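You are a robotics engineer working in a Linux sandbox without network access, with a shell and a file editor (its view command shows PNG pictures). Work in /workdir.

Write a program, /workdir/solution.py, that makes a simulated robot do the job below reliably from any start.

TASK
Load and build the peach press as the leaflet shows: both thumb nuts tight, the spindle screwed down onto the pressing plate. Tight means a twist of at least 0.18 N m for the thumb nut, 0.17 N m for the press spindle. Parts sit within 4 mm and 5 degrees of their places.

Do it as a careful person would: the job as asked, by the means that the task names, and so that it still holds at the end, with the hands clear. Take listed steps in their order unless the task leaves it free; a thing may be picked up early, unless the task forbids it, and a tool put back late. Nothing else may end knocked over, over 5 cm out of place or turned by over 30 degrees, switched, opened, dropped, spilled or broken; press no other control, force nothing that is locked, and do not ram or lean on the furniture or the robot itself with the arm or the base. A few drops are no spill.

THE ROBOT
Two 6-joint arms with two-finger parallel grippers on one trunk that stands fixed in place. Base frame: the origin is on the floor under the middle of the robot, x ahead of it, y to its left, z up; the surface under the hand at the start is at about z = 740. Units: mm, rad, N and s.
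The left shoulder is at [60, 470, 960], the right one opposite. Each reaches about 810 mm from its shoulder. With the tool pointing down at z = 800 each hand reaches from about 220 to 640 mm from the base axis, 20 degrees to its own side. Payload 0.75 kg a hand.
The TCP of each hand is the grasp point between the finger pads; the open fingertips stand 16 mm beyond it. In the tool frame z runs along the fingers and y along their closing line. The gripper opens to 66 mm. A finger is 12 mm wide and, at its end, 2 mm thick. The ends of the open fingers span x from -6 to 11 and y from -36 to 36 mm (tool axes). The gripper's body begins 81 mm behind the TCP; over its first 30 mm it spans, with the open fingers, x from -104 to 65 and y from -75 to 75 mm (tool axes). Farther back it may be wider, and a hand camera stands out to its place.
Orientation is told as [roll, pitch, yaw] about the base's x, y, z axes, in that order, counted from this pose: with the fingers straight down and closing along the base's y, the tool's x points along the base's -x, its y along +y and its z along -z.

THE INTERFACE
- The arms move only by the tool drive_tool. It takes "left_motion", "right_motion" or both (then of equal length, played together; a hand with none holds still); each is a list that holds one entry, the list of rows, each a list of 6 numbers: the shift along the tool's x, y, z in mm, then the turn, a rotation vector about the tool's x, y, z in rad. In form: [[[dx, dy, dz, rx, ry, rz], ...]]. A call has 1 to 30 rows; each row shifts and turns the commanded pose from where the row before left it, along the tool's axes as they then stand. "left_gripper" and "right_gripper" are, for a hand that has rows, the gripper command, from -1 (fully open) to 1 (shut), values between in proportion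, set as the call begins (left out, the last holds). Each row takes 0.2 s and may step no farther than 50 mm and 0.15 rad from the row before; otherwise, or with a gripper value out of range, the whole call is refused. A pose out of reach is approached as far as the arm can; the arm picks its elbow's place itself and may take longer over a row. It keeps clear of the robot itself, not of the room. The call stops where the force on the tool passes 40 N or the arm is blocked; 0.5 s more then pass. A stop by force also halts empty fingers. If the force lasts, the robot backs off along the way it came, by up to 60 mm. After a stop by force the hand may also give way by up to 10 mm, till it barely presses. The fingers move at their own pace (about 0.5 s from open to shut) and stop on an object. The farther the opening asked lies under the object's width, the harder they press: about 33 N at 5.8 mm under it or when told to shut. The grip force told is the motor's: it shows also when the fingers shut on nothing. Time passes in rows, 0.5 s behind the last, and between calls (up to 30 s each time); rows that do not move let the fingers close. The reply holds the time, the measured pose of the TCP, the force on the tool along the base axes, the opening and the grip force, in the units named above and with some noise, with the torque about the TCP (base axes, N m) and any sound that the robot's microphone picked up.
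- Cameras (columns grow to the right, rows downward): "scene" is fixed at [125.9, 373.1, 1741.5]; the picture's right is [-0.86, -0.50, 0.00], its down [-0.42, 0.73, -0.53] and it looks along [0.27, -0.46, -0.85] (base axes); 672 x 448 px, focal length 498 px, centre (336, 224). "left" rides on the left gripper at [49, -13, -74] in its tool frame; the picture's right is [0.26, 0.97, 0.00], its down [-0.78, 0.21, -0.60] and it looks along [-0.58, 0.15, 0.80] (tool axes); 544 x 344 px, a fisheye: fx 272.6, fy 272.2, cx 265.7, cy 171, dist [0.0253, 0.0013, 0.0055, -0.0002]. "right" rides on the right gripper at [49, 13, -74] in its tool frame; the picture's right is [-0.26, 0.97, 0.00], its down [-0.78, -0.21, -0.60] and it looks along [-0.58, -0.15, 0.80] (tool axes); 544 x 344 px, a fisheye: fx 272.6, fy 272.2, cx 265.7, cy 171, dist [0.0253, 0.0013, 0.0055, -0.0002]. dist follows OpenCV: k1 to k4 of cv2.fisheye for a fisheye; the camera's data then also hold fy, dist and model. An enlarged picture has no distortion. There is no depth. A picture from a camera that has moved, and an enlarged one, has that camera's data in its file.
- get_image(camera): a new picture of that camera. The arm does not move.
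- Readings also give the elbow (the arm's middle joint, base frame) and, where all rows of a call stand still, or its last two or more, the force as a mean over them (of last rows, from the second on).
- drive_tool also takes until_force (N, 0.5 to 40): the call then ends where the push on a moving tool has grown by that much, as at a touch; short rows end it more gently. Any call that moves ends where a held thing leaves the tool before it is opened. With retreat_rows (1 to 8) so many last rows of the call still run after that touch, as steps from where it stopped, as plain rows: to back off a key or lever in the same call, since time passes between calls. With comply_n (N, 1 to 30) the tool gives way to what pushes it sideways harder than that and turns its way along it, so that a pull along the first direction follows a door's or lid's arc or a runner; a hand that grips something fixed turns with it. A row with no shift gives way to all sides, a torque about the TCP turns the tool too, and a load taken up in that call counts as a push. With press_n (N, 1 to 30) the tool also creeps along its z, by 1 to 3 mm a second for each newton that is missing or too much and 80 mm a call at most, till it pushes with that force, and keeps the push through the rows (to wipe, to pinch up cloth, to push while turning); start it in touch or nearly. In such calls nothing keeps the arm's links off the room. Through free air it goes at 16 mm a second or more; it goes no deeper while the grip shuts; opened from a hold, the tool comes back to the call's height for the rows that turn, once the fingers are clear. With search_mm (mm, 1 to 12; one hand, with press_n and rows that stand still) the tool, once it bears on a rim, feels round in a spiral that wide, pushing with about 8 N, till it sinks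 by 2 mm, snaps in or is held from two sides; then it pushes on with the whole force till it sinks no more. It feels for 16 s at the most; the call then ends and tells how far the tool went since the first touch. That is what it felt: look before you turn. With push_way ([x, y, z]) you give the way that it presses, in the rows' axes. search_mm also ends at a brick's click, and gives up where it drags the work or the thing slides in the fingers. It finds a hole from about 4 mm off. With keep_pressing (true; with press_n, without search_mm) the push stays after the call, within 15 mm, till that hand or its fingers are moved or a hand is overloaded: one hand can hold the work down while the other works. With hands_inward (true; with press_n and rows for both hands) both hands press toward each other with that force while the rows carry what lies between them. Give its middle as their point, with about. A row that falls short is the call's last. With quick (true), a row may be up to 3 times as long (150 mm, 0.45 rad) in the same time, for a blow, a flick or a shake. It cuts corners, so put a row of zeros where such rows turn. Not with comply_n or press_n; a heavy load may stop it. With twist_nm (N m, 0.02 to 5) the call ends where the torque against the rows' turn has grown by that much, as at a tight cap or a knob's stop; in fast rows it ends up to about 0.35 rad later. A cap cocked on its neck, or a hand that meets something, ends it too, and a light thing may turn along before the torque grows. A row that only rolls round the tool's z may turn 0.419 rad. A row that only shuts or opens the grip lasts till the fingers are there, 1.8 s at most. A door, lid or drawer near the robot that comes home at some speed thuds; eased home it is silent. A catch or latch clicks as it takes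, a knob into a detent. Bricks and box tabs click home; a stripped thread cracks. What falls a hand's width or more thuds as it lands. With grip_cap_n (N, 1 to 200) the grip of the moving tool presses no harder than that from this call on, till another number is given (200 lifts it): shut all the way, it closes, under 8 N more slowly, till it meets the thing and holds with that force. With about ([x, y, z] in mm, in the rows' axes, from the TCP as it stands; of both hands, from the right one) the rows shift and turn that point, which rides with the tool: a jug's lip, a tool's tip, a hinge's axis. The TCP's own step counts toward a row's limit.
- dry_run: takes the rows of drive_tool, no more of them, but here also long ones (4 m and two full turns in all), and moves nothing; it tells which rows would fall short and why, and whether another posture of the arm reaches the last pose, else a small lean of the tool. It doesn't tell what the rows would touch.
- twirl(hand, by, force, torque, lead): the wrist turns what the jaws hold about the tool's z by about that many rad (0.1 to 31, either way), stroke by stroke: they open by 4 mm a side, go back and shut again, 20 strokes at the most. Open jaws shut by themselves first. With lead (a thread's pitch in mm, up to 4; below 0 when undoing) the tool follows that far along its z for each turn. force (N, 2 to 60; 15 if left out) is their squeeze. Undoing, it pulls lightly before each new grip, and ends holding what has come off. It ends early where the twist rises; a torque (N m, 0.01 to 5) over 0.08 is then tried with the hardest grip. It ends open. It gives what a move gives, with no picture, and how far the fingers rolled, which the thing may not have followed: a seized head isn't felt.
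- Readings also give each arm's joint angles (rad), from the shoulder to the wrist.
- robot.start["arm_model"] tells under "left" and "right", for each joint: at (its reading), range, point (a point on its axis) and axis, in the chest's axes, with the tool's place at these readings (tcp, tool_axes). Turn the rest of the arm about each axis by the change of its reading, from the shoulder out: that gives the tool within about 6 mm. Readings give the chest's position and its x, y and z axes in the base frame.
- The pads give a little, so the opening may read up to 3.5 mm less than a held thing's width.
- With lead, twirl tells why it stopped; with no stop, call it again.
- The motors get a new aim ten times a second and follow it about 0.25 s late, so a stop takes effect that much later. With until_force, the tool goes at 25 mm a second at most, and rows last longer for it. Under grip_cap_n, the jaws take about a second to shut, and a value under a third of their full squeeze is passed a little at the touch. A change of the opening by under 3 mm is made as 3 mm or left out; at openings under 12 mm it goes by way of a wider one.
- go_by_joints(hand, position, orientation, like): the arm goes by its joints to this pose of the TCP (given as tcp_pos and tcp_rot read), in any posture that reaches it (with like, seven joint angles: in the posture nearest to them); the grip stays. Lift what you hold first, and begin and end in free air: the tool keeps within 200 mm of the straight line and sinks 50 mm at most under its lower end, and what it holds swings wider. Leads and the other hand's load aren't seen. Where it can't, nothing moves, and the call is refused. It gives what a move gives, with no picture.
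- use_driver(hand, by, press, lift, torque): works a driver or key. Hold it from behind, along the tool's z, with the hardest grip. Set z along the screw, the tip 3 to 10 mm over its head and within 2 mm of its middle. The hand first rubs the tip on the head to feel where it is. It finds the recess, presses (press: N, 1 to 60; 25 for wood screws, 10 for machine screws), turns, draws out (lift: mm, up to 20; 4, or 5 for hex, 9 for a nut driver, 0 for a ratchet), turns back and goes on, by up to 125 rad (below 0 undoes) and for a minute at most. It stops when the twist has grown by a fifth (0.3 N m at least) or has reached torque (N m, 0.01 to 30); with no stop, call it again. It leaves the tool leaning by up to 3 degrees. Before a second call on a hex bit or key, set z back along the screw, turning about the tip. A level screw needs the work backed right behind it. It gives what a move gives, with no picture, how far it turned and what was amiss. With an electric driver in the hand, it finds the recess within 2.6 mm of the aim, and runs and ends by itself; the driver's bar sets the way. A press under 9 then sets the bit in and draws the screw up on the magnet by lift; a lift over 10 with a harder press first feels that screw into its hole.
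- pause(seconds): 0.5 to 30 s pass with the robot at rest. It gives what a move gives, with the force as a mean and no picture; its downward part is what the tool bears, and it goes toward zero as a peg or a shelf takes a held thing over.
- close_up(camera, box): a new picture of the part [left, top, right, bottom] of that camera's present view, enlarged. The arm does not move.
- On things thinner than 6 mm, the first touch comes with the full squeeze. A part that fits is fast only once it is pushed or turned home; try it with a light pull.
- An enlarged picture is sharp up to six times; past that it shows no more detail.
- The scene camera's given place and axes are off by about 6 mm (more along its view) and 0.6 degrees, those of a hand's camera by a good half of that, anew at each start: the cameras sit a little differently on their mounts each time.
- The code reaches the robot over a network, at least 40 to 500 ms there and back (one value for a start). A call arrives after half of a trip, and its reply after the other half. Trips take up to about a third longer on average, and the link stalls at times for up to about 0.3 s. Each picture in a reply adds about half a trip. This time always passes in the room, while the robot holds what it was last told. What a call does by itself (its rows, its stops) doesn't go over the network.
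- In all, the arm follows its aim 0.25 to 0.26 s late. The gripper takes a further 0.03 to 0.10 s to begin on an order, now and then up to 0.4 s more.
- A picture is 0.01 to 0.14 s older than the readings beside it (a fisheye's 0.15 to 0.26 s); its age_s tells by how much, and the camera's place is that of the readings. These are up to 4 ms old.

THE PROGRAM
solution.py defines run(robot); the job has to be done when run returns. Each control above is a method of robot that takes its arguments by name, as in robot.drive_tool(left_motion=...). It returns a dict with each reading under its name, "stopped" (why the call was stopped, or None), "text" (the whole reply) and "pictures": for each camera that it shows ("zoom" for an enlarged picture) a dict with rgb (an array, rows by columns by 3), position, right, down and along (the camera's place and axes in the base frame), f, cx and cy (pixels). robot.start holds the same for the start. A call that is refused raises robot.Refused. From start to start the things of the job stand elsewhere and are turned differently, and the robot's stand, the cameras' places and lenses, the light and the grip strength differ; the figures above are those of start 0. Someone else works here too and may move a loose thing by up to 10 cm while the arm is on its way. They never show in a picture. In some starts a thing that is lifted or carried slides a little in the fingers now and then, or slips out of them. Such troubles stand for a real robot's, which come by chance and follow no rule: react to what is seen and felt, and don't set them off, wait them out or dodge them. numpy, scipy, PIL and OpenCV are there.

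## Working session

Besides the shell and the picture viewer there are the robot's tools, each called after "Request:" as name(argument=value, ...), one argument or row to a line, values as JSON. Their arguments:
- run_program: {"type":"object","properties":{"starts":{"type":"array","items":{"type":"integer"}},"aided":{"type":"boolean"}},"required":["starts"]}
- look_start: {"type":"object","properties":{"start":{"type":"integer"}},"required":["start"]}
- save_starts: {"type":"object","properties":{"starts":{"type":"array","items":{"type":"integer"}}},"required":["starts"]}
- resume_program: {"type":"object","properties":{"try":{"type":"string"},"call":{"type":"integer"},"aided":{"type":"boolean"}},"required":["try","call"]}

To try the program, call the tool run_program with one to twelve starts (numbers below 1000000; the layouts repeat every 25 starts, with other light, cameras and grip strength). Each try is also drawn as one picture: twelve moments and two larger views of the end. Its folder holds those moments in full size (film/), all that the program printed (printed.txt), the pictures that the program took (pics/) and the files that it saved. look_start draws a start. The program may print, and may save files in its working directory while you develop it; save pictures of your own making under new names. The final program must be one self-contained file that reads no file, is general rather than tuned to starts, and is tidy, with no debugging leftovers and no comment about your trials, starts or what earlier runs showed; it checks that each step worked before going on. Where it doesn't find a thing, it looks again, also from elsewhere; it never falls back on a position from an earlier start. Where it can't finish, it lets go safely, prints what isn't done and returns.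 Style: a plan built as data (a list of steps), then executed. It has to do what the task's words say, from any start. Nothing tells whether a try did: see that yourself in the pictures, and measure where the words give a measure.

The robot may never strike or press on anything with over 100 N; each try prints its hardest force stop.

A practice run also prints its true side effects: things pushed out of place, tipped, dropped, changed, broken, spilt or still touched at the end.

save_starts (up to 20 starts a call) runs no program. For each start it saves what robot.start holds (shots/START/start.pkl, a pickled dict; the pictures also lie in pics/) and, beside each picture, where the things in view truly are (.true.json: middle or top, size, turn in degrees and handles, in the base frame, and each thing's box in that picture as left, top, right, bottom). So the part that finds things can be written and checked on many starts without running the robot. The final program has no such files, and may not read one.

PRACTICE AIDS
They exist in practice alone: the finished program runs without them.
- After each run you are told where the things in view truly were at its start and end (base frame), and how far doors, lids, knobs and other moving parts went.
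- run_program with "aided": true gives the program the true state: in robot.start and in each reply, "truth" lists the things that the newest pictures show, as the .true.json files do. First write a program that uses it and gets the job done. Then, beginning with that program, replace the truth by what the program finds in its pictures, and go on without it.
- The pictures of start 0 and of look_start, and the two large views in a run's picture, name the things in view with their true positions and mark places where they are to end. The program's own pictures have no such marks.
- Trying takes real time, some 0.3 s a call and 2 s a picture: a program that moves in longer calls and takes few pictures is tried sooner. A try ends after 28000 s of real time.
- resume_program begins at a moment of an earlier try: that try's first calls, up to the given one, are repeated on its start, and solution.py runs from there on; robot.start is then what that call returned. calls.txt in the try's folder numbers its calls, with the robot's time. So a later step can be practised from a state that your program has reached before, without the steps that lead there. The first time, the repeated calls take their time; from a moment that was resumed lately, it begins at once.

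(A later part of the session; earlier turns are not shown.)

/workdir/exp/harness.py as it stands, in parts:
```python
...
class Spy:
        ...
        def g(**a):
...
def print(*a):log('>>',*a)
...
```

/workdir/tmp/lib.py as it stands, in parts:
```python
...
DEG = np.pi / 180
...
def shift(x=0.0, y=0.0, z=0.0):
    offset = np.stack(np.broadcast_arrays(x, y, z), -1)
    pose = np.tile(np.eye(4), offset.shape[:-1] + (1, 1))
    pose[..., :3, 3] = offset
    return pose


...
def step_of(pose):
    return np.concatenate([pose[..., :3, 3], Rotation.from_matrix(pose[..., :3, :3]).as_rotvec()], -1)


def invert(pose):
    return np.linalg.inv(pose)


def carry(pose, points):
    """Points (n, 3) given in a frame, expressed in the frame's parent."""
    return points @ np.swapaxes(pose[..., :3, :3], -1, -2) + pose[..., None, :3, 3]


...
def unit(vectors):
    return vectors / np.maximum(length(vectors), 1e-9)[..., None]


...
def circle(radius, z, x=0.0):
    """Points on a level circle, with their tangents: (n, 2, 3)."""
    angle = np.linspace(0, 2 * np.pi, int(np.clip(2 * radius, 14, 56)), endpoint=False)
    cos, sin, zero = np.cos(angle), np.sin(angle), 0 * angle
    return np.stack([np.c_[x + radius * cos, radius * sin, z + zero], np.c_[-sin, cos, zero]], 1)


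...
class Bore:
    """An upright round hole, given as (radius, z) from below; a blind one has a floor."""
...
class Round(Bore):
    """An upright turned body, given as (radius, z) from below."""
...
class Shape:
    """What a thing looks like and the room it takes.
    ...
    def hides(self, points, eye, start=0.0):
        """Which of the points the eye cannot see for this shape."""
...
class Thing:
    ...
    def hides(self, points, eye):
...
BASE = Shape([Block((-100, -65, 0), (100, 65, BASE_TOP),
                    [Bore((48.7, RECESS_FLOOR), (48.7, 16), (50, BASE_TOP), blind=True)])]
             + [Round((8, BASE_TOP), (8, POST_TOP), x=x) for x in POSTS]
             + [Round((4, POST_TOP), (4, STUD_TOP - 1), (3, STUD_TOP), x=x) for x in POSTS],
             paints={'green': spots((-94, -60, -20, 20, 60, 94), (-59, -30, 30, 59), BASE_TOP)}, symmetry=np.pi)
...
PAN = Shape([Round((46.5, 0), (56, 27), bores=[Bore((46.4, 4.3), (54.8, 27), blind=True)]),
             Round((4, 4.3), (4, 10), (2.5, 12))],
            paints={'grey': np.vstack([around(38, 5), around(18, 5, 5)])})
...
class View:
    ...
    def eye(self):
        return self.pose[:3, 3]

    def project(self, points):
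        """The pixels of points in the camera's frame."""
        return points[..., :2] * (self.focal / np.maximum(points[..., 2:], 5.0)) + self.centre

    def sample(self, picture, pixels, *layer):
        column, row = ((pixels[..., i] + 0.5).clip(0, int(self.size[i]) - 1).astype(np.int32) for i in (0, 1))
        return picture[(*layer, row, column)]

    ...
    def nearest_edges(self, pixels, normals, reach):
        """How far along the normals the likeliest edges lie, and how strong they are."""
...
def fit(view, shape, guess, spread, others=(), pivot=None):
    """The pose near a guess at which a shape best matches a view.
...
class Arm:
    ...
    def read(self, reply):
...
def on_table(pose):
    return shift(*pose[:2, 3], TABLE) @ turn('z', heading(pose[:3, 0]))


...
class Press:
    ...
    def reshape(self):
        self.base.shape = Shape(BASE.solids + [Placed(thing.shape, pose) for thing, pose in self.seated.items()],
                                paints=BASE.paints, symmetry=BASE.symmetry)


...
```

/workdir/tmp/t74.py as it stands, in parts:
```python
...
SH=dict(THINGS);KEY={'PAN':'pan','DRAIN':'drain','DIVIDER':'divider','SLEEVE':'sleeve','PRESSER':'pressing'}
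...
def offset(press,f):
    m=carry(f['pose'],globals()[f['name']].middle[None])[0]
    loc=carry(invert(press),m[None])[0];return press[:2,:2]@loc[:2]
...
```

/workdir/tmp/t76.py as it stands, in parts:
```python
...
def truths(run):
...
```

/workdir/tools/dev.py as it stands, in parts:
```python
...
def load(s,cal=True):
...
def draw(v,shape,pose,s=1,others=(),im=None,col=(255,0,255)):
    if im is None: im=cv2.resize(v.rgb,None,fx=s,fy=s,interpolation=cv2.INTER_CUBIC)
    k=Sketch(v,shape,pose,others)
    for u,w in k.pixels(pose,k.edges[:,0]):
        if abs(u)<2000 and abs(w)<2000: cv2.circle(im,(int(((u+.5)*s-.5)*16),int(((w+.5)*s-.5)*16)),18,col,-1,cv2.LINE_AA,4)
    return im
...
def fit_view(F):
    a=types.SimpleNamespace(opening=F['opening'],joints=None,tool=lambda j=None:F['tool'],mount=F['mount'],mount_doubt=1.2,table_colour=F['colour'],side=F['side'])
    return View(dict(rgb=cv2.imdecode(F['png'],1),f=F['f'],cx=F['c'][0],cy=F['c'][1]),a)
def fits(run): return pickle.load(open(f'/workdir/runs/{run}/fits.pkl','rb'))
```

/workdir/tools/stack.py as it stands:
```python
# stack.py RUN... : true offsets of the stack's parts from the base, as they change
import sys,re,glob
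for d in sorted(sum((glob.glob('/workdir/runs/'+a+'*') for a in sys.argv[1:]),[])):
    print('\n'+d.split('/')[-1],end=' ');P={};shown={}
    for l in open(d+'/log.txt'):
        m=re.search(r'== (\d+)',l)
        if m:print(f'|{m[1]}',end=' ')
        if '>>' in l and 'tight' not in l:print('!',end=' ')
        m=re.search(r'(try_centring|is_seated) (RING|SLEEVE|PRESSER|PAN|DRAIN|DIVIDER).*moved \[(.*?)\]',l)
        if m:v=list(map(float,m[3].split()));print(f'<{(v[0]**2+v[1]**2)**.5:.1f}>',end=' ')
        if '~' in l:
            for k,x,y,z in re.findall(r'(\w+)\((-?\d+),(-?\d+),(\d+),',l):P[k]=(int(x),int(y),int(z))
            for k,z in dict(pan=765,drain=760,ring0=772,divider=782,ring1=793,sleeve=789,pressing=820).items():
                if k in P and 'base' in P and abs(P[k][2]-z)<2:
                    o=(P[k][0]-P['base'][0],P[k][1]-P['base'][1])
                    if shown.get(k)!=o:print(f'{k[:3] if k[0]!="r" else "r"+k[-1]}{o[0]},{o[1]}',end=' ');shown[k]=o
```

```bash
cd /workdir && cat > tmp/t77.py <<'EOF'
exec(open('/workdir/tmp/t76.py').read().split("def one")[0])
ims=[]
for d in sorted(sum((glob.glob('/workdir/runs/'+a+'*') for a in ['060','061','063']),[])):
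    run=d.split('/')[-1];F=fits(run);T=truths(run)
    P=[f for f in F if f['who']=='is_seated' and f['name']=='PAN']
    f=P[-1];pr=[g for g in F if g['n']==f['n'] and g['name'] in('PRESS','BASE')][-1]
    t=next(T[n] for n in sorted(T) if n>f['n'] and 'pan' in T[n] and 'base' in T[n])
    v=fit_view(f);e=fit(v,PAN,f['pose'],[.01]*6,[Thing('',BASE,pr['pose'])]).edges
    loc=step_of(invert(pr['pose'])@f['pose'])
    nxt=[g for g in F if 'juice pan' in g['seated']][0]['seated']['juice pan']
    print(run,f['side'][0],'true',(t['pan']-t['base'])[:2],'meas',offset(pr['pose'],f).round(1),'rec',(pr['pose'][:2,:2]@nxt[:2,3]).round(1),'z %.1f'%loc[2],'tilt',(loc[3:5]/DEG).round(1),'e %.2f'%e,'eye',(f['cam'][:3,3]-pr['pose'][:3,3]).round(),'f',round(f['f']))
    if run in('063_start110','063_start22'):
        im=draw(v,PAN,f['pose'],2,[Thing('',BASE,pr['pose'])]);im=draw(v,BASE,pr['pose'],2,[Thing('',PAN,f['pose'])],im,(0,255,255));cv2.imwrite(f'tmp/pan_{run}.png',im[...,::-1])
EOF
python tmp/t77.py
```

```text
060_start58 l true [ 0 -2] meas [-0.4  0. ] rec [-0.5  0.6] z 11.3 tilt [ 0.1 -0.2] e 0.73 eye [  1. 105. 143.] f 492
060_start78 r true [1 0] meas [-0.1 -0.8] rec [-0.5 -0.9] z 11.3 tilt [-0.2  0. ] e 0.66 eye [-95. -62. 153.] f 566
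060_start80 r true [0 0] meas [0.8 0.2] rec [ 0.7 -0.4] z 11.2 tilt [0.1 0.8] e 0.69 eye [  5. -87. 155.] f 493
060_start82 l true [0 0] meas [0.4 0.7] rec [0.4 0.9] z 11.3 tilt [ 0.1 -0.1] e 0.71 eye [ 36. 106. 147.] f 542
060_start86 r true [-1 -1] meas [-0.8 -0.9] rec [-0.6 -0.8] z 11.3 tilt [-0.1  0.1] e 0.66 eye [-36. -88. 162.] f 481
060_start87 l true [ 1 -1] meas [-0.1 -0.2] rec [-0.3  0.2] z 11.3 tilt [0.1 0.4] e 0.75 eye [-48.  83. 158.] f 485
060_start90 l true [-1  1] meas [-1.1  0.8] rec [-0.8  0.6] z 12.0 tilt [-0.2  0.3] e 0.73 eye [-18.  95. 160.] f 490
060_start92 l true [0 1] meas [-0.3  0.3] rec [-0.8  0.6] z 10.5 tilt [-0.2 -0.1] e 0.71 eye [-84.  47. 154.] f 474
061_start107 l true [0 1] meas [-0.1  1.1] rec [-0.1  1. ] z 11.8 tilt [-0.1 -0.3] e 0.73 eye [-40.  79. 159.] f 475
061_start112 l true [ 0 -1] meas [-1.3 -0.3] rec [-1.   0.1] z 11.1 tilt [0.9 0.2] e 0.77 eye [-42.  85. 160.] f 480
061_start75 l true [ 0 -1] meas [-0.3  0.5] rec [-0.3  0.7] z 11.8 tilt [ 0.1 -0.2] e 0.72 eye [-50. 100. 140.] f 484
061_start77 l true [0 0] meas [-0.   0.4] rec [-0.1  0.7] z 11.6 tilt [0.3 0.2] e 0.72 eye [  4. 100. 163.] f 515
061_start79 l true [ 0 -1] meas [-0.9  0.5] rec [-0.8  0.6] z 11.9 tilt [-0.2 -0.3] e 0.72 eye [-21.  96. 157.] f 492
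061_start81 l true [0 0] meas [-1.   0.8] rec [-0.8  0.6] z 12.0 tilt [-0.1 -0.1] e 0.72 eye [-15.  91. 151.] f 474
061_start90 l true [-1  0] meas [-2.3  0.6] rec [-0.9  0.3] z 11.8 tilt [-0.   0.2] e 0.72 eye [-18.  96. 157.] f 495
061_start93 r true [-1  0] meas [-1.   0.1] rec [-0.9 -0.4] z 10.4 tilt [0.8 0.5] e 0.71 eye [-35. -85. 166.] f 506
063_start101 l true [-1  0] meas [-1.4  0.9] rec [-0.8  0.6] z 11.7 tilt [0.1 0. ] e 0.69 eye [-55. 107. 146.] f 581
063_start110 r true [0 0] meas [ 0.1 -0.4] rec [ 0.  -0.9] z 11.3 tilt [0.  0.4] e 0.68 eye [  7. -93. 159.] f 497
063_start22 l true [1 0] meas [1.  0.5] rec [0.8 0.6] z 11.6 tilt [0.  0.2] e 0.66 eye [ 31. 108. 153.] f 572
```

View /workdir/tmp/pan_063_start110.png

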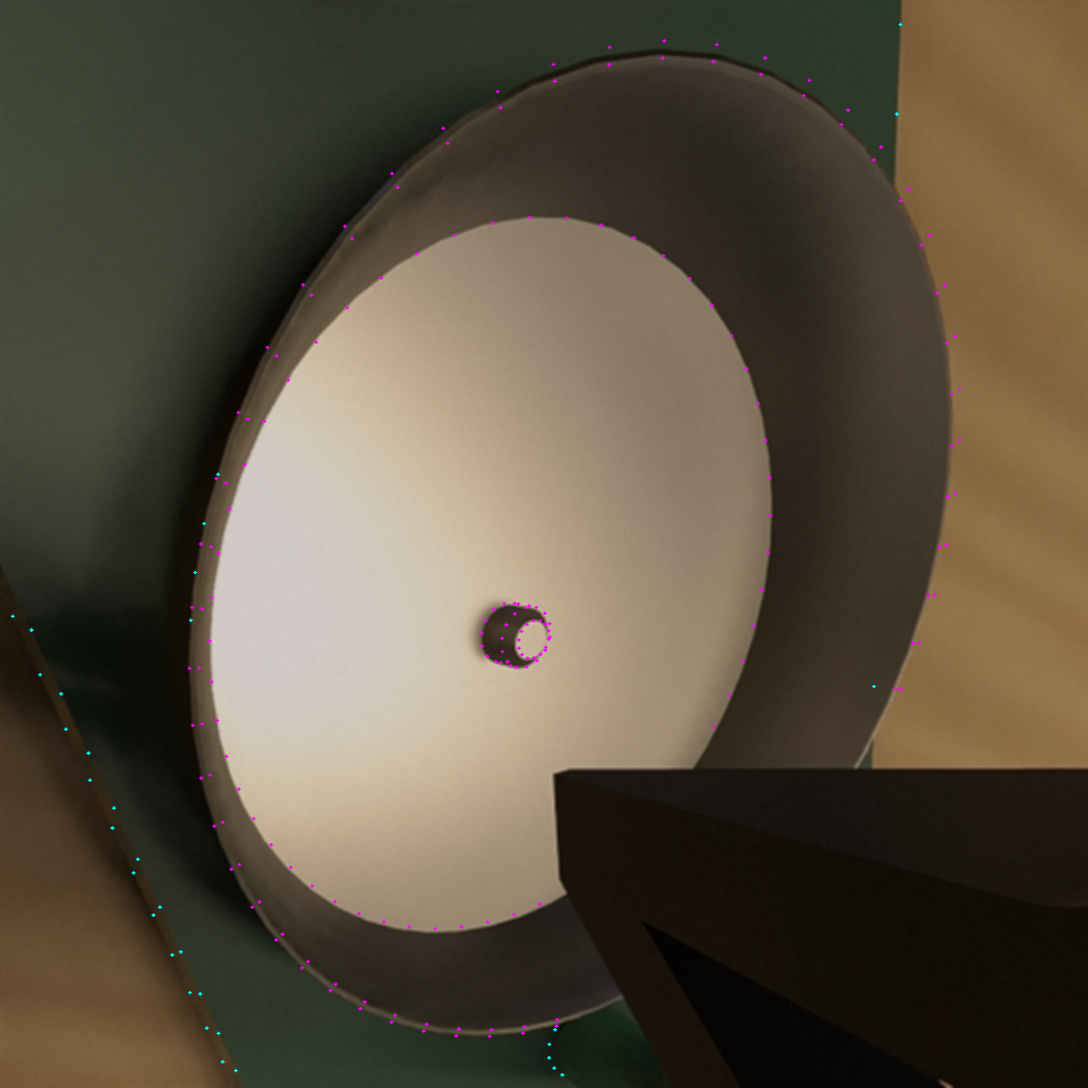

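```bash
cd /workdir && sed -n 1,62p src/b_shapes.py; sed -n 146,205p src/b_shapes.py; python - <<'EOF'
exec(open('/workdir/tools/dev.py').read())
import json
for f in sorted(glob.glob('/workdir/shots/0/pics/*scene*.true.json'))[:1]:
    J=json.load(open(f));J=J['things'] if isinstance(J,dict) else J
    for t in J:print({k:v for k,v in t.items() if k!='box'})
EOF
```

```text
# ---------------------------------------------------------------- shapes

def circle(radius, z, x=0.0):
    """Points on a level circle, with their tangents: (n, 2, 3)."""
    angle = np.linspace(0, 2 * np.pi, int(np.clip(2 * radius, 14, 56)), endpoint=False)
    cos, sin, zero = np.cos(angle), np.sin(angle), 0 * angle
    return np.stack([np.c_[x + radius * cos, radius * sin, z + zero], np.c_[-sin, cos, zero]], 1)


def segment(start, end, spacing=5.0):
    start, end = np.array(start, float), np.array(end, float)
    count = int(np.clip(length(end - start) / spacing, 2, 24))
    share = (np.arange(count)[:, None] + 0.5) / count
    return np.stack([start + share * (end - start), np.tile(unit(end - start), (count, 1))], 1)


def corner_distance(*gaps):
    """The signed distance to a convex body from the distances to its faces."""
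    return np.sqrt(sum(np.maximum(gap, 0) ** 2 for gap in gaps)) + np.minimum(np.maximum.reduce(gaps), 0)


class Bore:
    """An upright round hole, given as (radius, z) from below; a blind one has a floor."""

    def __init__(self, *profile, x=0.0, blind=False):
        self.radii, self.heights = np.array(profile, float).T
        self.x, self.blind = x, blind

    def outside(self, points):
        return np.hypot(points[..., 0] - self.x, points[..., 1]) - np.interp(points[..., 2], self.heights, self.radii)

    def depth(self, points):
        inside = -self.outside(points)
        return np.minimum(inside, points[..., 2] - self.heights[0]) if self.blind else inside

    def creases(self):
        return [circle(radius, z, self.x) for radius, z in zip(self.radii, self.heights)]


class Round(Bore):
    """An upright turned body, given as (radius, z) from below."""

    def __init__(self, *profile, x=0.0, bores=()):
        super().__init__(*profile, x=x)
        self.bores = bores

    def distance(self, points):
        z = points[..., 2]
        return corner_distance(self.outside(points), np.maximum(self.heights[0] - z, z - self.heights[-1]))

    def flanks(self, eye):
        """The lines along which the wall turns away from the eye."""
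        toward, lines = eye[:2] - [self.x, 0], []
        for (r0, r1), (z0, z1) in zip(zip(self.radii, self.radii[1:]), zip(self.heights, self.heights[1:])):
            cosine = (r0 + (r1 - r0) / (z1 - z0) * (eye[2] - z0)) / max(length(toward), 1e-6)
            if z1 - z0 > 4 and abs(cosine) < 0.9:
                for angle in heading(toward) + np.array([1, -1]) * np.arccos(cosine):
                    ends = [(self.x + r * np.cos(angle), r * np.sin(angle), z) for r, z in ((r0, z0), (r1, z1))]
                    lines.append(segment(*ends, spacing=3.0))
        return lines

class Shape:
    """What a thing looks like and the room it takes.

    It looks the same again after a turn of `symmetry` about its z (0: after any turn). It lies on the
    table in one of its `rests`, or leans out of that by about `wobble`; after a fall it may also lie
    rolled over by one of its `falls`. A round thing with lobes has to be tried in each of its `spins`.
    Falls and spins are in degrees. Its plainer side matches a picture of either side, so `detail` is added
    to the merit of a fit that is upright, and taken from one that is upside down.
    """
    solids: list
    marks: list = field(default_factory=list)
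    paints: dict = field(default_factory=dict)
    symmetry: float = 0.0
    rests: list = field(default_factory=lambda: [shift()])
    wobble: float = 0.006
    falls: tuple = ()
    spins: tuple = (0,)
    detail: float = 0.03

    def distance(self, points):
        return np.minimum.reduce([np.maximum.reduce([solid.distance(points)] + [b.depth(points) for b in solid.bores])
                                  for solid in self.solids])

    @cached_property
    def creases(self):
        bodies = self.solids + [bore for solid in self.solids for bore in solid.bores]
        return np.vstack([line for body in bodies for line in body.creases()] + self.marks)

    @cached_property
    def middle(self):
        return (self.creases[:, 0].min(0) + self.creases[:, 0].max(0)) / 2

    @cached_property
    def radius(self):
        return length(self.creases[:, 0] - self.middle).max()

    @cached_property
    def all_rests(self):
        fallen = [turn('x', fall * DEG) @ shift(*-self.middle) for fall in self.falls]
        return self.rests + [shift(z=-carry(pose, self.creases[:, 0])[:, 2].min()) @ pose for pose in fallen]

    def hides(self, points, eye, start=0.0):
        """Which of the points the eye cannot see for this shape."""
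        ways, far = unit(eye - points), np.minimum(length(eye - points) - 1, 400)
        along, hidden = np.full(len(points), start), np.zeros(len(points), bool)
        rays = np.arange(len(points))
        while len(rays):
            gap = self.distance(points[rays] + along[rays, None] * ways[rays])
            hidden[rays] = gap < -0.08
            along[rays] += np.maximum(0.8 * gap, 0.4 + 0.03 * along[rays])
            rays = rays[~hidden[rays] & (along[rays] < far[rays])]
        return hidden

    def outline(self, eye):
        """The edges that the eye sees, as points and tangents."""
        edges = np.vstack([self.creases] + [line for solid in self.solids for line in solid.flanks(eye)])
        return edges[~self.hides(edges[:, 0], eye, 0.4)]


@dataclass(eq=False)
{'name': 'press base', 'centre': [418.0, -176.0, 811.0], 'size': [200.0, 130.0, 143.0], 'yaw': 6.0, 'tilt': 0, 'foot_top_z': [740.0, 883.0]}
{'name': 'juice pan', 'centre': [427.0, 89.0, 753.0], 'size': [112.0, 112.0, 27.0], 'yaw': -103.0, 'tilt': 0, 'foot_top_z': [740.0, 767.0]}
{'name': 'drain plate', 'centre': [681.0, 151.0, 764.0], 'size': [56.0, 56.0, 8.0], 'yaw': -122.0, 'tilt': 0, 'foot_top_z': [760.0, 768.0]}
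{'name': 'press sleeve', 'centre': [486.0, 281.0, 773.0], 'size': [65.0, 65.0, 66.0], 'yaw': 105.0, 'tilt': 0, 'foot_top_z': [740.0, 806.0]}
{'name': 'peach ring', 'centre': [375.0, -426.0, 752.0], 'size': [52.0, 52.0, 16.0], 'yaw': -87.0, 'tilt': 0, 'foot_top_z': [744.0, 760.0]}
{'name': 'divider plate', 'centre': [725.0, 224.0, 762.0], 'size': [56.0, 56.0, 5.0], 'yaw': -122.0, 'tilt': 0, 'foot_top_z': [760.0, 765.0]}
{'name': 'peach ring', 'centre': [379.0, -502.0, 752.0], 'size': [52.0, 52.0, 16.0], 'yaw': -87.0, 'tilt': 0, 'foot_top_z': [744.0, 760.0]}
{'name': 'pressing plate', 'centre': [636.0, 79.0, 779.0], 'size': [56.0, 56.0, 38.0], 'yaw': -122.0, 'tilt': 0, 'foot_top_z': [760.0, 798.0]}
{'name': 'cross bar', 'centre': [523.0, -391.0, 752.0], 'size': [188.0, 30.0, 16.0], 'yaw': 16.0, 'tilt': 2, 'foot_top_z': [740.0, 764.0]}
{'name': 'thumb nut', 'centre': [508.0, -296.0, 748.0], 'size': [30.0, 30.0, 17.0], 'yaw': 1.0, 'tilt': 0, 'foot_top_z': [740.0, 757.0]}
{'name': 'press spindle', 'centre': [729.0, -533.0, 756.0], 'size': [50.0, 50.0, 78.0], 'yaw': 26.0, 'tilt': 71, 'foot_top_z': [712.0, 801.0]}
{'name': 'fruit dish', 'centre': [377.0, -464.0, 744.0], 'size': [160.0, 90.0, 8.0], 'yaw': -87.0, 'tilt': 0, 'foot_top_z': [740.0, 748.0]}
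{'name': 'spindle rest', 'centre': [593.0, -490.0, 760.0], 'size': [260.0, 50.0, 40.0], 'yaw': -95.0, 'tilt': 0, 'foot_top_z': [740.0, 780.0]}
{'name': 'plate board', 'centre': [681.0, 151.0, 750.0], 'size': [250.0, 80.0, 20.0], 'yaw': -122.0, 'tilt': 0, 'foot_top_z': [740.0, 760.0]}
```

```bash
cd /workdir && cat > tmp/t78.py <<'EOF'
exec(open('/workdir/tmp/t76.py').read().split("def one")[0])
from scipy.optimize import least_squares
D=[]
for run,f,pr,k,t in C:
    if k in('ring0','divider','sleeve') and len(D)<45:
        v=fit_view(f);thing=Thing('x',globals()[f['name']],f['pose'])
        occ=[Thing(n,SH[n],pr['pose']@p) for n,p in f['seated'].items()]+[thing]
        b=fit(v,BASE,on_table(pr['pose']),[2,2,1.2,.006,.006,.015],occ)
        if b.edges<0.8:continue
        s=fit(v,PAN,occ[0].pose,[1.5,1.5,.8,.004,.004,0],[Thing('',BASE,b.pose)]+occ[1:])
        D.append((v,b.pose,(invert(b.pose)@s.pose)[:2,3],occ[1:],k))
print(len(D))
# radial profile of the edge strength round the far side of each circle
G=np.array([46.4,4.3,54.8,27,56,27.])
def pan(G):return Shape([Round((46.5,0),(G[4],G[5]),bores=[Bore((G[0],G[1]),(G[2],G[3]),blind=True)])])
for it in range(4):
    M=[]
    for i,(v,b,xy,occ,k) in enumerate(D):
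        pose=b@shift(*xy,12);sh=pan(G);eye=carry(invert(pose),v.eye[None])[0]
        for c in range(3):
            e=circle(G[2*c],G[2*c+1]);w=carry(pose,e[:,0]);ok=~sh.hides(e[:,0],eye,.4)
            for o in occ+[Thing('',BASE,b)]:ok&=~o.hides(w,v.eye)
            fb=invert(v.pose);px=v.project(carry(fb,w));ok&=v.sample(v.free,px)
            n=unit((v.project(carry(fb@pose,e[:,0]+.1*e[:,1]))-px)[:,::-1]*[-1,1])
            if ok.sum()<3:continue
            off,st=v.nearest_edges(px[ok],n[ok],3. if c==0 else 2.2)
            M.append((i,c,e[ok,0,:2]/G[2*c],(px[ok]+off[:,None]*n[ok]),n[ok],np.sqrt(np.clip((st-.008)/.06,0,1)),fb@b))
    def res(p):
        g=p[:6];xy=p[6:].reshape(-1,2);out=[]
        for i,c,u,found,n,w,T in M:
            P=np.c_[u*g[2*c]+xy[i],np.full(len(u),12+g[2*c+1])];out.append(((D[i][0].project(carry(T,P))-found)*n).sum(1)*w)
        return np.concatenate(out)
    r=least_squares(res,np.r_[G,np.ravel([d[2] for d in D])],loss='cauchy',f_scale=.5)
    G=r.x[:6];D=[(d[0],d[1],xy,*d[3:]) for d,xy in zip(D,r.x[6:].reshape(-1,2))];print(G,np.median(np.abs(r.fun)))
for j in (0,7,20):
    v,b,xy,occ,k=D[j];im=draw(v,pan(G),b@shift(*xy,12),2,occ+[Thing('',BASE,b)]);im=draw(v,BASE,b,2,occ+[Thing('',PAN,b@shift(*xy,12))],im,(0,255,255));cv2.imwrite(f'tmp/pan_{j}.png',im[...,::-1])
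EOF
time python tmp/t78.py
```

```text
45
[46.61  4.08 54.85 26.99 55.68 26.15] 0.2580323553313124
[46.88  3.16 55.19 26.2  55.96 25.04] 0.29432670890667184
[46.99  2.82 55.31 25.93 56.08 24.71] 0.30432374822163
[47.06  2.57 55.4  25.75 56.16 24.49] 0.3023740892472028
real	0m49.639s
user	0m55.665s
sys	0m1.568s
```

View /workdir/tmp/pan_7.png

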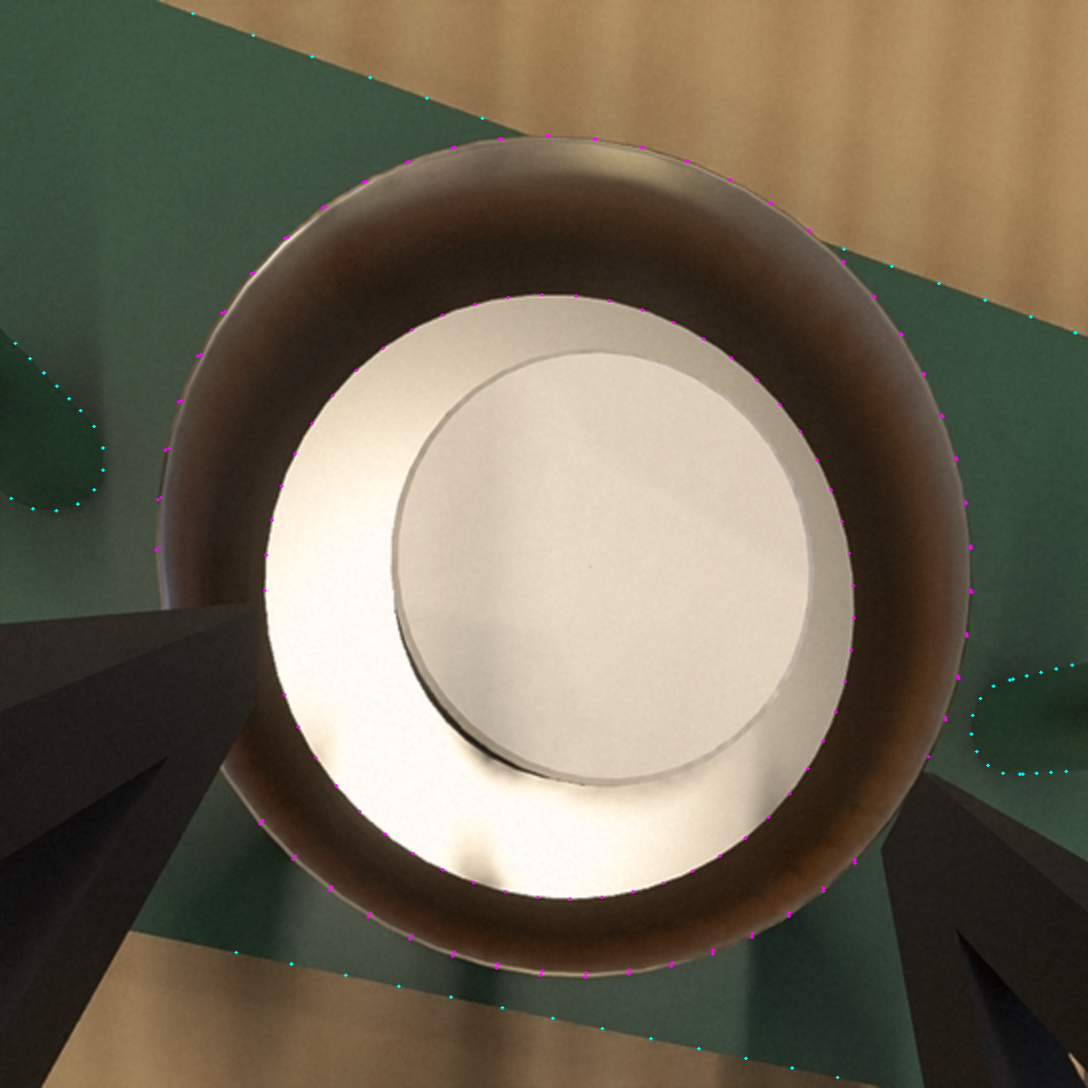

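```bash
cd /workdir && python - <<'EOF'
s=open('tmp/t78.py').read()
s=s.replace("print(len(D))","""for d in sorted(sum((glob.glob('/workdir/runs/'+a+'*') for a in ['060','061','063']),[])):
    run=d.split('/')[-1];F=fits(run);f=[f for f in F if f['who']=='is_seated' and f['name']=='PAN'][-1];pr=[g for g in F if g['n']==f['n'] and g['name'] in('PRESS','BASE')][-1]
    D.append((fit_view(f),pr['pose'],(invert(pr['pose'])@f['pose'])[:2,3],[],'pan'))
print(len(D))""").replace("len(D)<45","len(D)<24")
s=s.replace("return np.concatenate(out)","return np.r_[np.concatenate(out),np.full(200,(g[1]-4)*3)]")
open('tmp/t78.py','w').write(s)
EOF
time python tmp/t78.py
```

```text
43
[46.59  3.99 54.95 26.6  55.72 26.05] 0.2897510043647329
[46.61  3.99 54.98 26.56 55.67 25.76] 0.3193733263649825
[46.61  3.99 54.99 26.56 55.66 25.75] 0.33394506062476564
[46.61  3.99 54.99 26.56 55.66 25.75] 0.33598906136062345
real	0m37.892s
user	0m41.828s
sys	0m1.739s
```

```bash
cd /workdir && python tools/stack.py 061 063; echo; sed -n 1,40p src/g_grips.py; grep -n "GRIPS = " -A45 src/g_grips.py; grep -n "class Seat" -A28 src/*.py
```

```text
061_start107 |0 |1 |2 <1.2> |3 pan0,1 pan0,0 dra0,0 <0.6> |4 r0-1,-1 <1.0> |5 div0,-1 <0.4> |6 div0,-2 r1-2,-3 <2.5> ! r10,-2 <0.5> |7 r0-2,-1 div-1,0 r10,-1 r0-1,-1 div-1,-1 sle0,-2 <0.9> |8 <0.3> |9 div0,-1 r11,-1 sle2,-1 pre2,0 pre3,0 <1.0> |10 ! |11 |12 div1,-1 |13 div0,-1 dra0,-1 pre2,0 |14 
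061_start112 |0 |1 |2 <1.4> |3 pan0,-1 pan1,-2 dra1,-1 <1.5> |4 r03,-1 <1.2> |5 div2,0 <1.9> |6 r12,-2 <0.7> |7 ! ! div1,-1 r11,-3 dra1,-2 div1,-2 r11,-4 sle1,-3 <0.8> |8 <0.9> |9 r11,-5 sle2,-1 pre1,-2 r12,-4 pre2,-1 <0.8> |10 |11 |12 |13 dra1,-1 |14 
061_start75 |0 |1 |2 <0.5> |3 pan0,-1 dra0,-1 <0.7> |4 r00,-3 <1.6> |5 r0-1,-3 div0,-1 <0.6> |6 r11,0 <1.5> |7 sle0,-1 sle0,0 <1.4> |8 <1.4> |9 ! r11,-1 sle-1,0 pre0,1 r11,-3 pre0,0 <0.9> |10 |11 pan0,0 dra0,0 r0-1,-2 div0,0 r11,-2 sle-1,1 pre0,1 |12 dra0,-1 dra0,0 |13 dra-1,0 |14 
061_start77 |0 |1 |2 <0.4> |3 pan0,0 pan1,1 dra1,0 <0.5> |4 r11,0 r01,-2 <1.3> |5 div1,1 r01,-1 <1.3> |6 div2,1 r12,1 <1.3> |7 dra1,1 r00,0 div0,1 r12,0 div1,1 sle0,1 <1.1> |8 <0.9> |9 sle1,0 pre1,2 r11,-1 sle1,1 pre1,0 <0.7> |10 ! ! |11 |12 |13 |14 
061_start79 |0 |1 |2 <1.0> |3 pan0,-1 pan0,0 dra-1,0 <1.8> |4 r11,-4 r0-1,-1 <1.8> |5 div0,0 div-1,0 <1.2> |6 r0-1,-2 div0,0 r10,-2 <1.2> |7 dra0,1 r00,-1 r11,-1 dra1,-1 r00,-2 div1,-1 r11,-2 sle1,0 <1.0> |8 <1.2> |9 r12,-2 sle0,1 pre0,1 <0.5> <0.6> |10 |11 dra1,0 div1,0 r12,-1 |12 |13 pre1,1 |14 
061_start81 |0 |1 |2 <1.2> |3 pan0,0 dra0,-1 <0.6> |4 r1-2,-1 r0-1,-1 <1.6> |5 r00,-2 div2,0 <1.3> |6 r1-1,-1 <1.2> |7 dra1,0 r01,0 r10,0 dra1,-1 r1-1,-1 sle1,0 <1.1> |8 <1.2> |9 div1,0 r1-1,0 pre1,1 r10,-2 sle0,-1 pre0,-2 <1.9> <2.2> |10 |11 dra1,0 r01,1 div1,1 r10,-1 pre0,-1 sle1,-1 pre1,-1 div2,1 |12 pan-1,0 dra0,0 r00,1 div1,1 r1-1,-1 sle0,-1 pre0,-1 sle0,0 pan-1,1 |13 pan-1,0 sle0,-1 pan-1,1 sle0,0 pan-1,0 dra0,-1 r00,0 div1,0 r1-1,-2 sle0,-1 pre0,-2 |14 
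061_start90 |0 |1 |2 <2.4> |3 pan-1,0 pan1,0 dra1,0 <1.0> |4 r00,0 <2.4> ! r10,-2 r0-1,-1 <2.8> |5 div2,-1 <0.3> |6 r12,-1 <0.9> |7 r0-1,0 div1,0 r11,-1 sle1,0 <0.5> |8 <1.0> |9 sle2,0 pre0,0 pre2,0 <0.3> |10 |11 r0-1,-1 |12 |13 r0-1,0 r0-1,-1 |14 
061_start93 |0 |1 ! |2 <1.2> |3 pan-1,0 dra0,0 <0.8> |4 r11,-2 r00,0 r01,0 <0.7> |5 div1,0 <0.7> |6 r00,0 r10,0 <0.4> |7 r0-1,-1 div0,0 sle-1,-1 <1.1> |8 <0.7> |9 pre0,-1 pre1,-1 <0.2> |10 ! ! |11 pan0,0 |12 pan-1,0 ! ! pan0,0 |13 pan-1,0 sle-1,0 pre1,0 r0-1,0 |14 
063_start101 |0 |1 |2 <1.7> |3 pan-1,0 pan0,-1 dra0,-1 <0.8> |4 r12,-7 r12,-8 r10,-5 r11,-4 r0-1,-2 dra-1,0 r0-4,0 <4.0> ! r0-1,1 <1.9> |5 div-1,-1 <1.2> |6 r10,0 <1.2> |7 pan-1,-1 r0-1,0 r10,-1 sle-1,0 r1-1,-1 sle-1,-1 <1.7> |8 <1.3> |9 pre-3,0 r10,-1 pre-2,-2 <0.6> |10 |11 sle-2,-1 r10,-2 r10,-1 sle-1,-1 |12 pan0,0 dra0,0 r00,0 div0,0 r11,-1 sle-1,0 pre-1,-1 |13 div-1,0 r10,-1 r0-1,0 |14 
063_start110 |0 |1 |2 <0.5> |3 pan0,0 pan0,1 dra0,1 <1.6> |4 r1-2,0 r0-1,1 r0-1,2 <0.8> |5 div-1,2 <1.3> |6 r0-1,1 div0,1 r11,0 <1.8> |7 r0-1,2 div-1,1 sle0,2 sle0,3 <0.6> |8 <2.0> |9 r11,1 sle-1,3 pre-1,3 <0.9> |10 ! ! ! |11 |12 div-1,2 dra0,2 sle0,3 |13 dra0,1 div-1,1 r11,0 sle-1,3 |14 
063_start22 |0 |1 |2 <1.2> |3 pan1,0 pan0,-1 dra-1,-1 <0.9> |4 r10,-2 r1-1,-2 r0-2,-2 <0.6> |5 div-2,0 <1.0> |6 div-1,-1 r1-2,-2 <0.9> |7 sle-1,-2 sle-2,-1 <1.6> |8 <1.3> |9 r1-1,-3 sle-2,0 pre-1,2 r1-1,-4 pre-1,0 <0.9> |10 ! ! |11 |12 dra0,-1 pre0,0 |13 pre-1,0 |14 

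# ---------------------------------------------------------------- grips

STAND_OFF = 48.0
LINE_OF_SIGHT = unit(np.array([-49.0, 0, 74]))    # from the camera to the pads, in the tool's axes


def pinch(point, lowest, tilt, flip, roll=0.0):
    """A tool pose with the pads at a point, closing along y, and the fingertips down to z = lowest."""
    beyond = (point[2] - lowest - 5.5 * abs(np.sin(tilt))) / (np.cos(tilt) * np.cos(roll))
    return (shift(*point) @ turn('x', roll) @ pointing(0, tilt, flip)
            @ shift(-2 * min(abs(tilt) / 0.2, 1), 0, min(beyond, 16) - 16))


@dataclass
class Grips:
    """The ways to hold a shape, as (tool pose in the shape's frame, cost), and how to work the fingers."""
    ways: list
    width: float
    opening: float
    release: float
    squeeze: float = 200.0
    drop: float = 0.8       # from how high the thing is let go
    overhang: float = 0.0   # how much higher on the bare table, for the fingertips to stay off it
    sight: tuple = (0, 60)  # from how many degrees off its axis the hand's camera measures it well
    square: bool = False    # whether the pads should lie flat on it when it is seated

    @cached_property
    def tools(self):
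        return np.array([tool for tool, _ in self.ways])

    @cached_property
    def costs(self):
        return np.array([cost for _, cost in self.ways])

    @cached_property
    def sight_costs(self):
        angle = np.arccos(-self.tools[:, 2, :3] @ LINE_OF_SIGHT) / DEG
        beyond = np.maximum(np.maximum(self.sight[0] - angle, angle - self.sight[1]), 0)
        return np.where(beyond < 22, (beyond / 12) ** 2, np.inf)
59:GRIPS = {
60-    PAN: Grips(pinches((0, 51.3, 19), 11, (*EITHER_WAY, 42, -42), roll=-20), width=2, opening=26, release=15),
61-    DRAIN: Grips(pinches((0, 0, 4), -2) + pinches((0, 0, 5), 1.2, (0, 12, 24), cost=3), 56, OPEN, 64, drop=3),
62-    RING: Grips(pinches((0, 0, 9), 2.5), width=52, opening=64, release=OPEN, squeeze=3.5),
63-    DIVIDER: Grips(pinches((0, 0, 2.5), -3.5) + pinches((0, 0, 3), 1, (0, 12), cost=3), 56, OPEN, OPEN, overhang=4),
64-    SLEEVE: Grips(pinches((0, 31, 60), 51, EITHER_WAY) + pinches((0, 31, 60), 51, (46, -46), cost=3), 3, 20, 13),
65-    PRESSER: Grips(pinches((0, 0, 28), 20), width=22, opening=40, release=32),
66-    BAR: Grips([way for x in (0, 25, -25, 50, -50) for roll in (0, 14, -14)
67-                for way in pinches((x, 0, 9), 6 if roll else 3, (0, 15, 30, 42), roll, (x / 25) ** 2 + abs(roll) / 7)],
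68-               width=30, opening=44, release=42, square=True),
69-    NUT: Grips(pinches((0, 0, 11), 3), width=30, opening=46, release=40, sight=(0, 48)),
70-    SPINDLE: Grips([(shift(z=69) @ pointing(0, tilt * DEG, flip) @ shift(-2 * (tilt > 0), 0, -back),
71-                     (tilt + 12 * back) / 100)
72-                    for back in (4, 10) for tilt in (0, 30, 45, 60, 75, 90, 105, 120) for flip in (0, np.pi)],
73-                   width=48, opening=60, release=58, sight=(20, 60)),
74-}
75-# A thing that has fallen over is taken up by one of these, for the other hand to take it from there.
76:ODD_GRIPS = [
77-    (RING, Grips(odd_pinches((0, 0, 8), 7, [110, 130, 150]), 52, 64, 62, squeeze=3.5)),
78-    (SLEEVE, Grips(odd_pinches((0, 31, 7), 5, [120, 132, 228, 240]), 3, 20, 13)),
79-    (PRESSER, Grips(odd_pinches((0, 0, 3.4), 6, [110, 130, 150, 170]), 56, OPEN, OPEN)),
80-    (BAR, Grips([way for x in (25, -25) for way in odd_pinches((x, 0, 8), 4, [140, 160, 180])], 30, 44, 42)),
81-    (BAR, Grips([way for x in (30, -30) for way in odd_pinches((x, 0, 8), 6, [140, 160, 180], 90)], 16, 32, 28)),
82-    (NUT, Grips(odd_pinches((0, 0, 11.2), 7, [118, 132]) + odd_pinches((0, 0, 11), 3.3, [145, 163, 180]), 30, 46, 40)),
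83-    (SPINDLE, Grips(odd_pinches((0, 0, 68), 4, [135, 150]), 48, 60, 58)),
84-]
85-# The shut fingertips in the hole of a ring, where they have some play.
86-POKE = Grips([(shift(z=12.5) @ pointing(0, tilt * DEG, flip) @ shift(-2.5, 0, -16), tilt / 5)
87-              for tilt in (0, 10) for flip in (0, np.pi)], width=0, opening=0, release=0)
88-POKE_PLAY = 2.8
89-HOLES = {BAR: spots((0, *POSTS), [0], 16), NUT: spots([0], [0], 17)}
90-
91-
92-def likenesses(shape):
93-    """The turns after which a shape looks the same."""
94-    return turn('z', np.arange(0, 2 * np.pi - 1e-6, shape.symmetry or 15 * DEG))
95-
96-
97-def strain(joints, spare=0.0):
98-    """The cost of a posture: near a joint's end, the stretched elbow or the straight wrist the arm is less exact."""
99-    margin = joint_margin(joints)
100-    cost = (3 * np.maximum(0.25 - margin, 0) + 2 * np.maximum(0.85 - joints[..., 2], 0)
101-            + 3 * np.maximum(0.65 - joints[..., 4], 0) + 0.08 * np.abs(joints[..., 3]) + 0.04 * np.abs(joints[..., 5]))
102-    return np.where(margin > spare, cost, np.inf)
103-
104-
105-def work_postures(arm, tools, rise):
106-    """The postures met at a thing: gripping it, drawing the fingers away, and holding it `rise` mm higher."""
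107-    return arm.solve(np.stack([tools @ shift(z=-back) for back in (0, 8, 22, STAND_OFF)] + [shift(z=rise) @ tools], -3))
108-
109-
110-def reach_costs(arm, tools, rise, spare=0.0):
111-    joints = work_postures(arm, tools, rise)
112-    smooth = np.abs(joints - joints[..., :1, :]).max((-1, -2)) < 0.7
113-    return np.where(smooth, strain(joints, spare).max(-1), np.inf)
114-
115-
116-def work_costs(room, arm, left_out, tools, opening, rise, graze=0.0, spare=0.0):
117-    """The cost of working at each of the tool poses.
118-
119-    It is infinite where the arm lacks more than `graze` mm of room, or a joint has less than `spare` rad left.
120-    """
121-    costs = reach_costs(arm, tools, rise, spare)
src/h_builder.py:19:class Seat:
src/h_builder.py-20-    """Where a part belongs on the press base."""
src/h_builder.py-21-    thing: Thing
src/h_builder.py-22-    z: float
src/h_builder.py-23-    x: float = 0.0
src/h_builder.py-24-    guides: tuple = ()      # the seated parts with which it has to be lined up on its way down
src/h_builder.py-25-    entry: float = 0.0      # how far above the seat the part can first touch something
src/h_builder.py-26-    loose: bool = False     # its guides have play, and are drawn to the middle with it
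src/h_builder.py-27-    leeway: float = 2.2     # how far aside it may seem to be; more where its place centres it
src/h_builder.py-28-    surround: float = 75.0  # how far around it the press has to be looked at, to be seen past the held part
src/h_builder.py-29-    peg: Shape = None       # what the part goes onto, if that has to be measured by itself
src/h_builder.py-30-    holes: tuple = (0.0,)   # where along the part such pegs go through it
src/h_builder.py-31-    thread: Thread = None
src/h_builder.py-32-    match: float = 0.5      # how clearly it has to be seen in the fingers
src/h_builder.py-33-
src/h_builder.py-34-
src/h_builder.py-35-class Hands:
src/h_builder.py-36-    """Picks things up and puts them down."""
src/h_builder.py-37-
src/h_builder.py-38-    def __init__(self, arms, room, scout):
src/h_builder.py-39-        self.arms, self.room, self.scout = arms, room, scout
src/h_builder.py-40-        self.taken_from = None
src/h_builder.py-41-
src/h_builder.py-42-    def costs(self, thing, pose, grips, opening, rise, **limits):
src/h_builder.py-43-        """The cost of working at a thing in a pose, by arm, turn of the thing and grip."""
src/h_builder.py-44-        tools = pose @ likenesses(thing.shape)[:, None] @ grips.tools
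src/h_builder.py-45-        return np.array([work_costs(self.room, arm, [thing], tools, opening, rise, **limits) for arm in self.arms])
src/h_builder.py-46-
src/h_builder.py-47-    def pick_costs(self, thing, grips=None):
```

```bash
cd /workdir && sed -n 215,382p src/h_builder.py
```

```text
        return self.rake(thing)

    def rakes(self, thing):
        """The ways to drag a thing by one of its holes toward a shoulder, as (cost, arm, tool pose, pull)."""
        points = carry(thing.pose, thing.shape.creases[::4, 0])
        for arm, hole, aside, far in product(self.arms, HOLES.get(thing.shape, ()), (0, 0.4, -0.4), (75, 45)):
            hole = carry(thing.pose, hole[None])[0]
            azimuth = heading(hole - arm.shoulder) + aside
            pulls = shift(*carry(turn('z', azimuth), spots(np.linspace(0, -far, 4), [0], 0)).T)
            tools = shift(*hole) @ pointing(azimuth, np.arange(20, 50, 7) * DEG) @ shift(-8, 0, -16)
            costs = work_costs(self.room, arm, [thing], pulls[:, None] @ tools, 0, 0).max(0)
            gaps = np.array([other.distance(carry(pulls, points)).min(1) for other in self.room.others(thing)])
            pushed = (gaps[:, 1:].min(1) < np.minimum(gaps[:, 0] - 2, 3)).sum()
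            yield costs.min() + abs(aside) + 100 / far + 8 * pushed, arm, tools[costs.argmin()], pulls[-1]

    def rake(self, thing):
        """Drags a thing that can't be gripped where it lies, with the shut fingertips in one of its holes."""
        cost, arm, tool, pull = min(self.rakes(thing), key=lambda way: way[0], default=[np.inf] * 4)
        if not np.isfinite(cost):
            raise Trouble(f'the {thing.name} is out of reach')
        self.room.make_way(arm)
        self.room.travel(arm, arm.solve(tool @ shift(z=-STAND_OFF)))
        expected = thing.pose
        if self.recheck(arm, thing):
            tool = shift(*thing.middle - carry(expected, thing.shape.middle[None])[0]) @ tool
            arm.grip(0)
            arm.straight(shift(z=10) @ tool, 8)
            arm.settle(shift(z=4) @ tool, across=1.2, upright=2, tries=6)
            sag = arm.sag.copy()
            for goal in (shift(z=-12) @ tool, shift(z=-12) @ pull @ tool, shift(z=30) @ pull @ tool):
                arm.straight(goal, 7)
                arm.sag = sag.copy()
            arm.grip(OPEN)
            thing.pose = pull @ thing.pose
        self.scout.search(thing, lost=False)
        return False

    def approach(self, thing, grips, later_costs):
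        """Takes an open hand to a thing, with the arm and the grip that suit what comes later; gives these."""
        costs = self.pick_costs(thing, grips) + later_costs[:, None]
        side, turned, way = np.unravel_index(costs.argmin(), costs.shape)
        arm, grip = self.arms[side], likenesses(thing.shape)[turned] @ grips.tools[way]
        self.room.make_way(arm)
        self.room.travel(arm, arm.solve(thing.pose @ grip @ shift(z=-STAND_OFF)))
        arm.grip(OPEN)
        return arm, grip

    def nudge(self, arm, tool, way):
        """Slides a ring some way, from where the hand stands off the pose in which it pokes the ring."""
        arm.grip(0)
        arm.straight(tool @ shift(z=-12), 8)
        arm.settle(tool @ shift(z=-7), across=0.6, upright=1.5, tries=8)
        arm.settle(tool, across=0.8, upright=0.8, tries=6)
        arm.settle(shift(*way + POKE_PLAY * unit(way)) @ tool, across=0.6, tries=6)
        self.let_go(arm, 0)

    def pick(self, thing, later_costs, grips=None):
        """Takes hold of a thing; gives the arm, or None."""
        grips = grips or GRIPS[thing.shape]
        arm, grip = self.approach(thing, grips, later_costs)
        expected = thing.pose
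        if not self.recheck(arm, thing):
            self.scout.note_miss(thing)
            self.scout.search(thing)
            return None
        tool = aligned(thing.pose, expected, thing.shape) @ grip
        change = step_of(invert(expected @ grip) @ tool)
        if (length(change[:3]) > 10 or length(change[3:]) > 0.12
                or not np.isfinite(work_costs(self.room, arm, [thing], tool[None], grips.opening, 25, GRAZE)[0])):
            return None
        if not self.grasp(arm, thing, grips, tool):
            return None
        self.taken_from = thing.pose
        arm.straight(shift(z=25) @ arm.tool(), 8)
        return arm

    def grasp(self, arm, thing, grips, tool):
        """Moves in from where the hand stands off and shuts the fingers; tells whether they hold the thing."""
        arm.grip(grips.opening)
        arm.straight(tool @ shift(z=-22), 10)
        arm.settle(tool @ shift(z=-20), across=0.8, upright=2.5, tries=5)
        arm.settle(tool @ shift(z=-9), across=1.0, upright=2.0, tries=4)
        arm.settle(tool, across=0.7, upright=0.7, tries=8)
        if length(arm.tool()[:3, 3] - tool[:3, 3]) < 2.5:
            arm.grip(0, grips.squeeze)
            if max(grips.width - 5, EMPTY) < arm.opening < grips.width + 4:
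                arm.held, arm.in_hand, arm.grips = thing, invert(arm.tool()) @ thing.pose, grips
                return True
        print(f'{thing.name}: no hold, trying again')
        self.let_go(arm, grips.opening)
        return False

    def let_go(self, arm, opening):
        if arm.held:
            arm.drop()
        arm.grip(opening)
        arm.straight(arm.tool() @ shift(z=-STAND_OFF), 8)
        arm.grip(OPEN)

    def hold_costs(self, arm, goal, entry):
        """The cost of putting what the arm holds at a goal, for each of its turns."""
        grips = arm.grips
        tools = shift(z=grips.drop) @ goal @ likenesses(arm.held.shape) @ invert(arm.in_hand)
        return work_costs(self.room, arm, [arm.held], tools, grips.release, entry + HOVER, graze=6, spare=-0.02)

    def hover(self, arm, goal, entry):
        """Brings what the arm holds over a goal, turned as suits the arm."""
        costs = self.hold_costs(arm, goal, entry)
        if not np.isfinite(costs.min()):
            raise Trouble(f'the {arm.held.name} cannot be put down there as it is held')
        goal = goal @ likenesses(arm.held.shape)[costs.argmin()]
        self.room.travel(arm, arm.solve(shift(z=entry + HOVER) @ goal @ invert(arm.in_hand)))
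        return goal

    def peek(self, arm, top, home):
        """Shifts the hand from its home pose, for its camera to look past fingers and load down on a peg's top."""
        tools = shift(*grid(np.arange(-160, 161, 8), np.arange(-160, 161, 8))) @ home
        eye, seen = arm.mount[:3, 3], carry(invert(tools @ arm.mount), top[None])[:, 0]
        rays = eye + np.linspace(0.25, 0.95, 24)[:, None, None] * (carry(invert(tools), top[None])[:, 0] - eye)
        gaps = np.minimum(Balls(hand_spheres(arm.opening)).distance(rays),
                          arm.held.shape.distance(carry(invert(arm.in_hand), rays)))
        slant = np.arccos(-unit(top - (tools @ arm.mount)[:, :3, 3])[:, 2])
        joints = arm.solve(tools)
        costs = (slant / (15 * DEG) + 2 * np.maximum(7 - gaps.min(0), 0) + strain(joints, -0.03)
                 + 20 * (np.abs(seen[:, :2]) > seen[:, 2:] * [0.8, 0.56]).any(-1)
                 + length(tools[:, :3, 3] - home[:3, 3]) / 50)
        costs[self.room.clearance(arm, joints) < min(self.room.clearance(arm, arm.solve(home)) - 1, 8)] = np.inf
        if np.isfinite(costs.min()):
            arm.straight(tools[costs.argmin()], 12)

    def measure_load(self, arm):
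        """Finds how the held thing lies in the fingers; gives how well that matches the picture."""
        thing = arm.held
        thing.pose = arm.tool() @ arm.in_hand
        view = arm.look(extent(thing, 10))
        if arm.opening < max(arm.grips.width - 8, EMPTY):
            raise Slipped(f'the {arm.drop(fallen=True).name} is gone from the fingers')
        seen = fit_held(view, thing.shape, view.tool @ arm.in_hand, [self.scout.base])
        if seen.edges > 0.48:
            arm.in_hand = invert(view.tool) @ seen.pose
        thing.pose = view.tool @ arm.in_hand
        return seen.edges

    def is_held_up(self, arm):
        """Whether some of the held thing has slid up in the fingers since it was last measured."""
        before, points = arm.in_hand, arm.held.shape.creases[::5, 0]
        self.measure_load(arm)
        slide = carry(aligned(arm.in_hand, before, arm.held.shape), points) - carry(before, points)
        return (slide @ arm.tool()[2, :3]).max() > 3

    def lower(self, arm, goal, entry, exact=True):
        """Lowers the held thing to where it can be let go; gives by how much it stays above that."""
        drop, slack = arm.grips.drop, 1 if exact else 4
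        spin = 0.35 * DEG if arm.held.shape.symmetry and exact else 5 * DEG
        first = max(entry + 2.5, drop + 4)
        arm.straight(shift(z=first + 5) @ goal @ invert(arm.in_hand), 8)
        arm.settle(shift(z=first) @ goal, arm.in_hand, across=0.55 * slack, spin=spin, tries=12)
        for height in np.linspace(first, drop, int((first - drop) / 6) + 2)[1:]:
            for _ in range(2):
                upright = 0.8 if height == drop else 2
                arm.settle(shift(z=height) @ goal, arm.in_hand, 0.9 * slack, upright, 2 * spin, tries=3)
                reached = (arm.tool() @ arm.in_hand - goal)[2, 3]
                if reached < height + (1.5 if height == drop else 3):
                    break
            else:
                break
        return reached - drop
```

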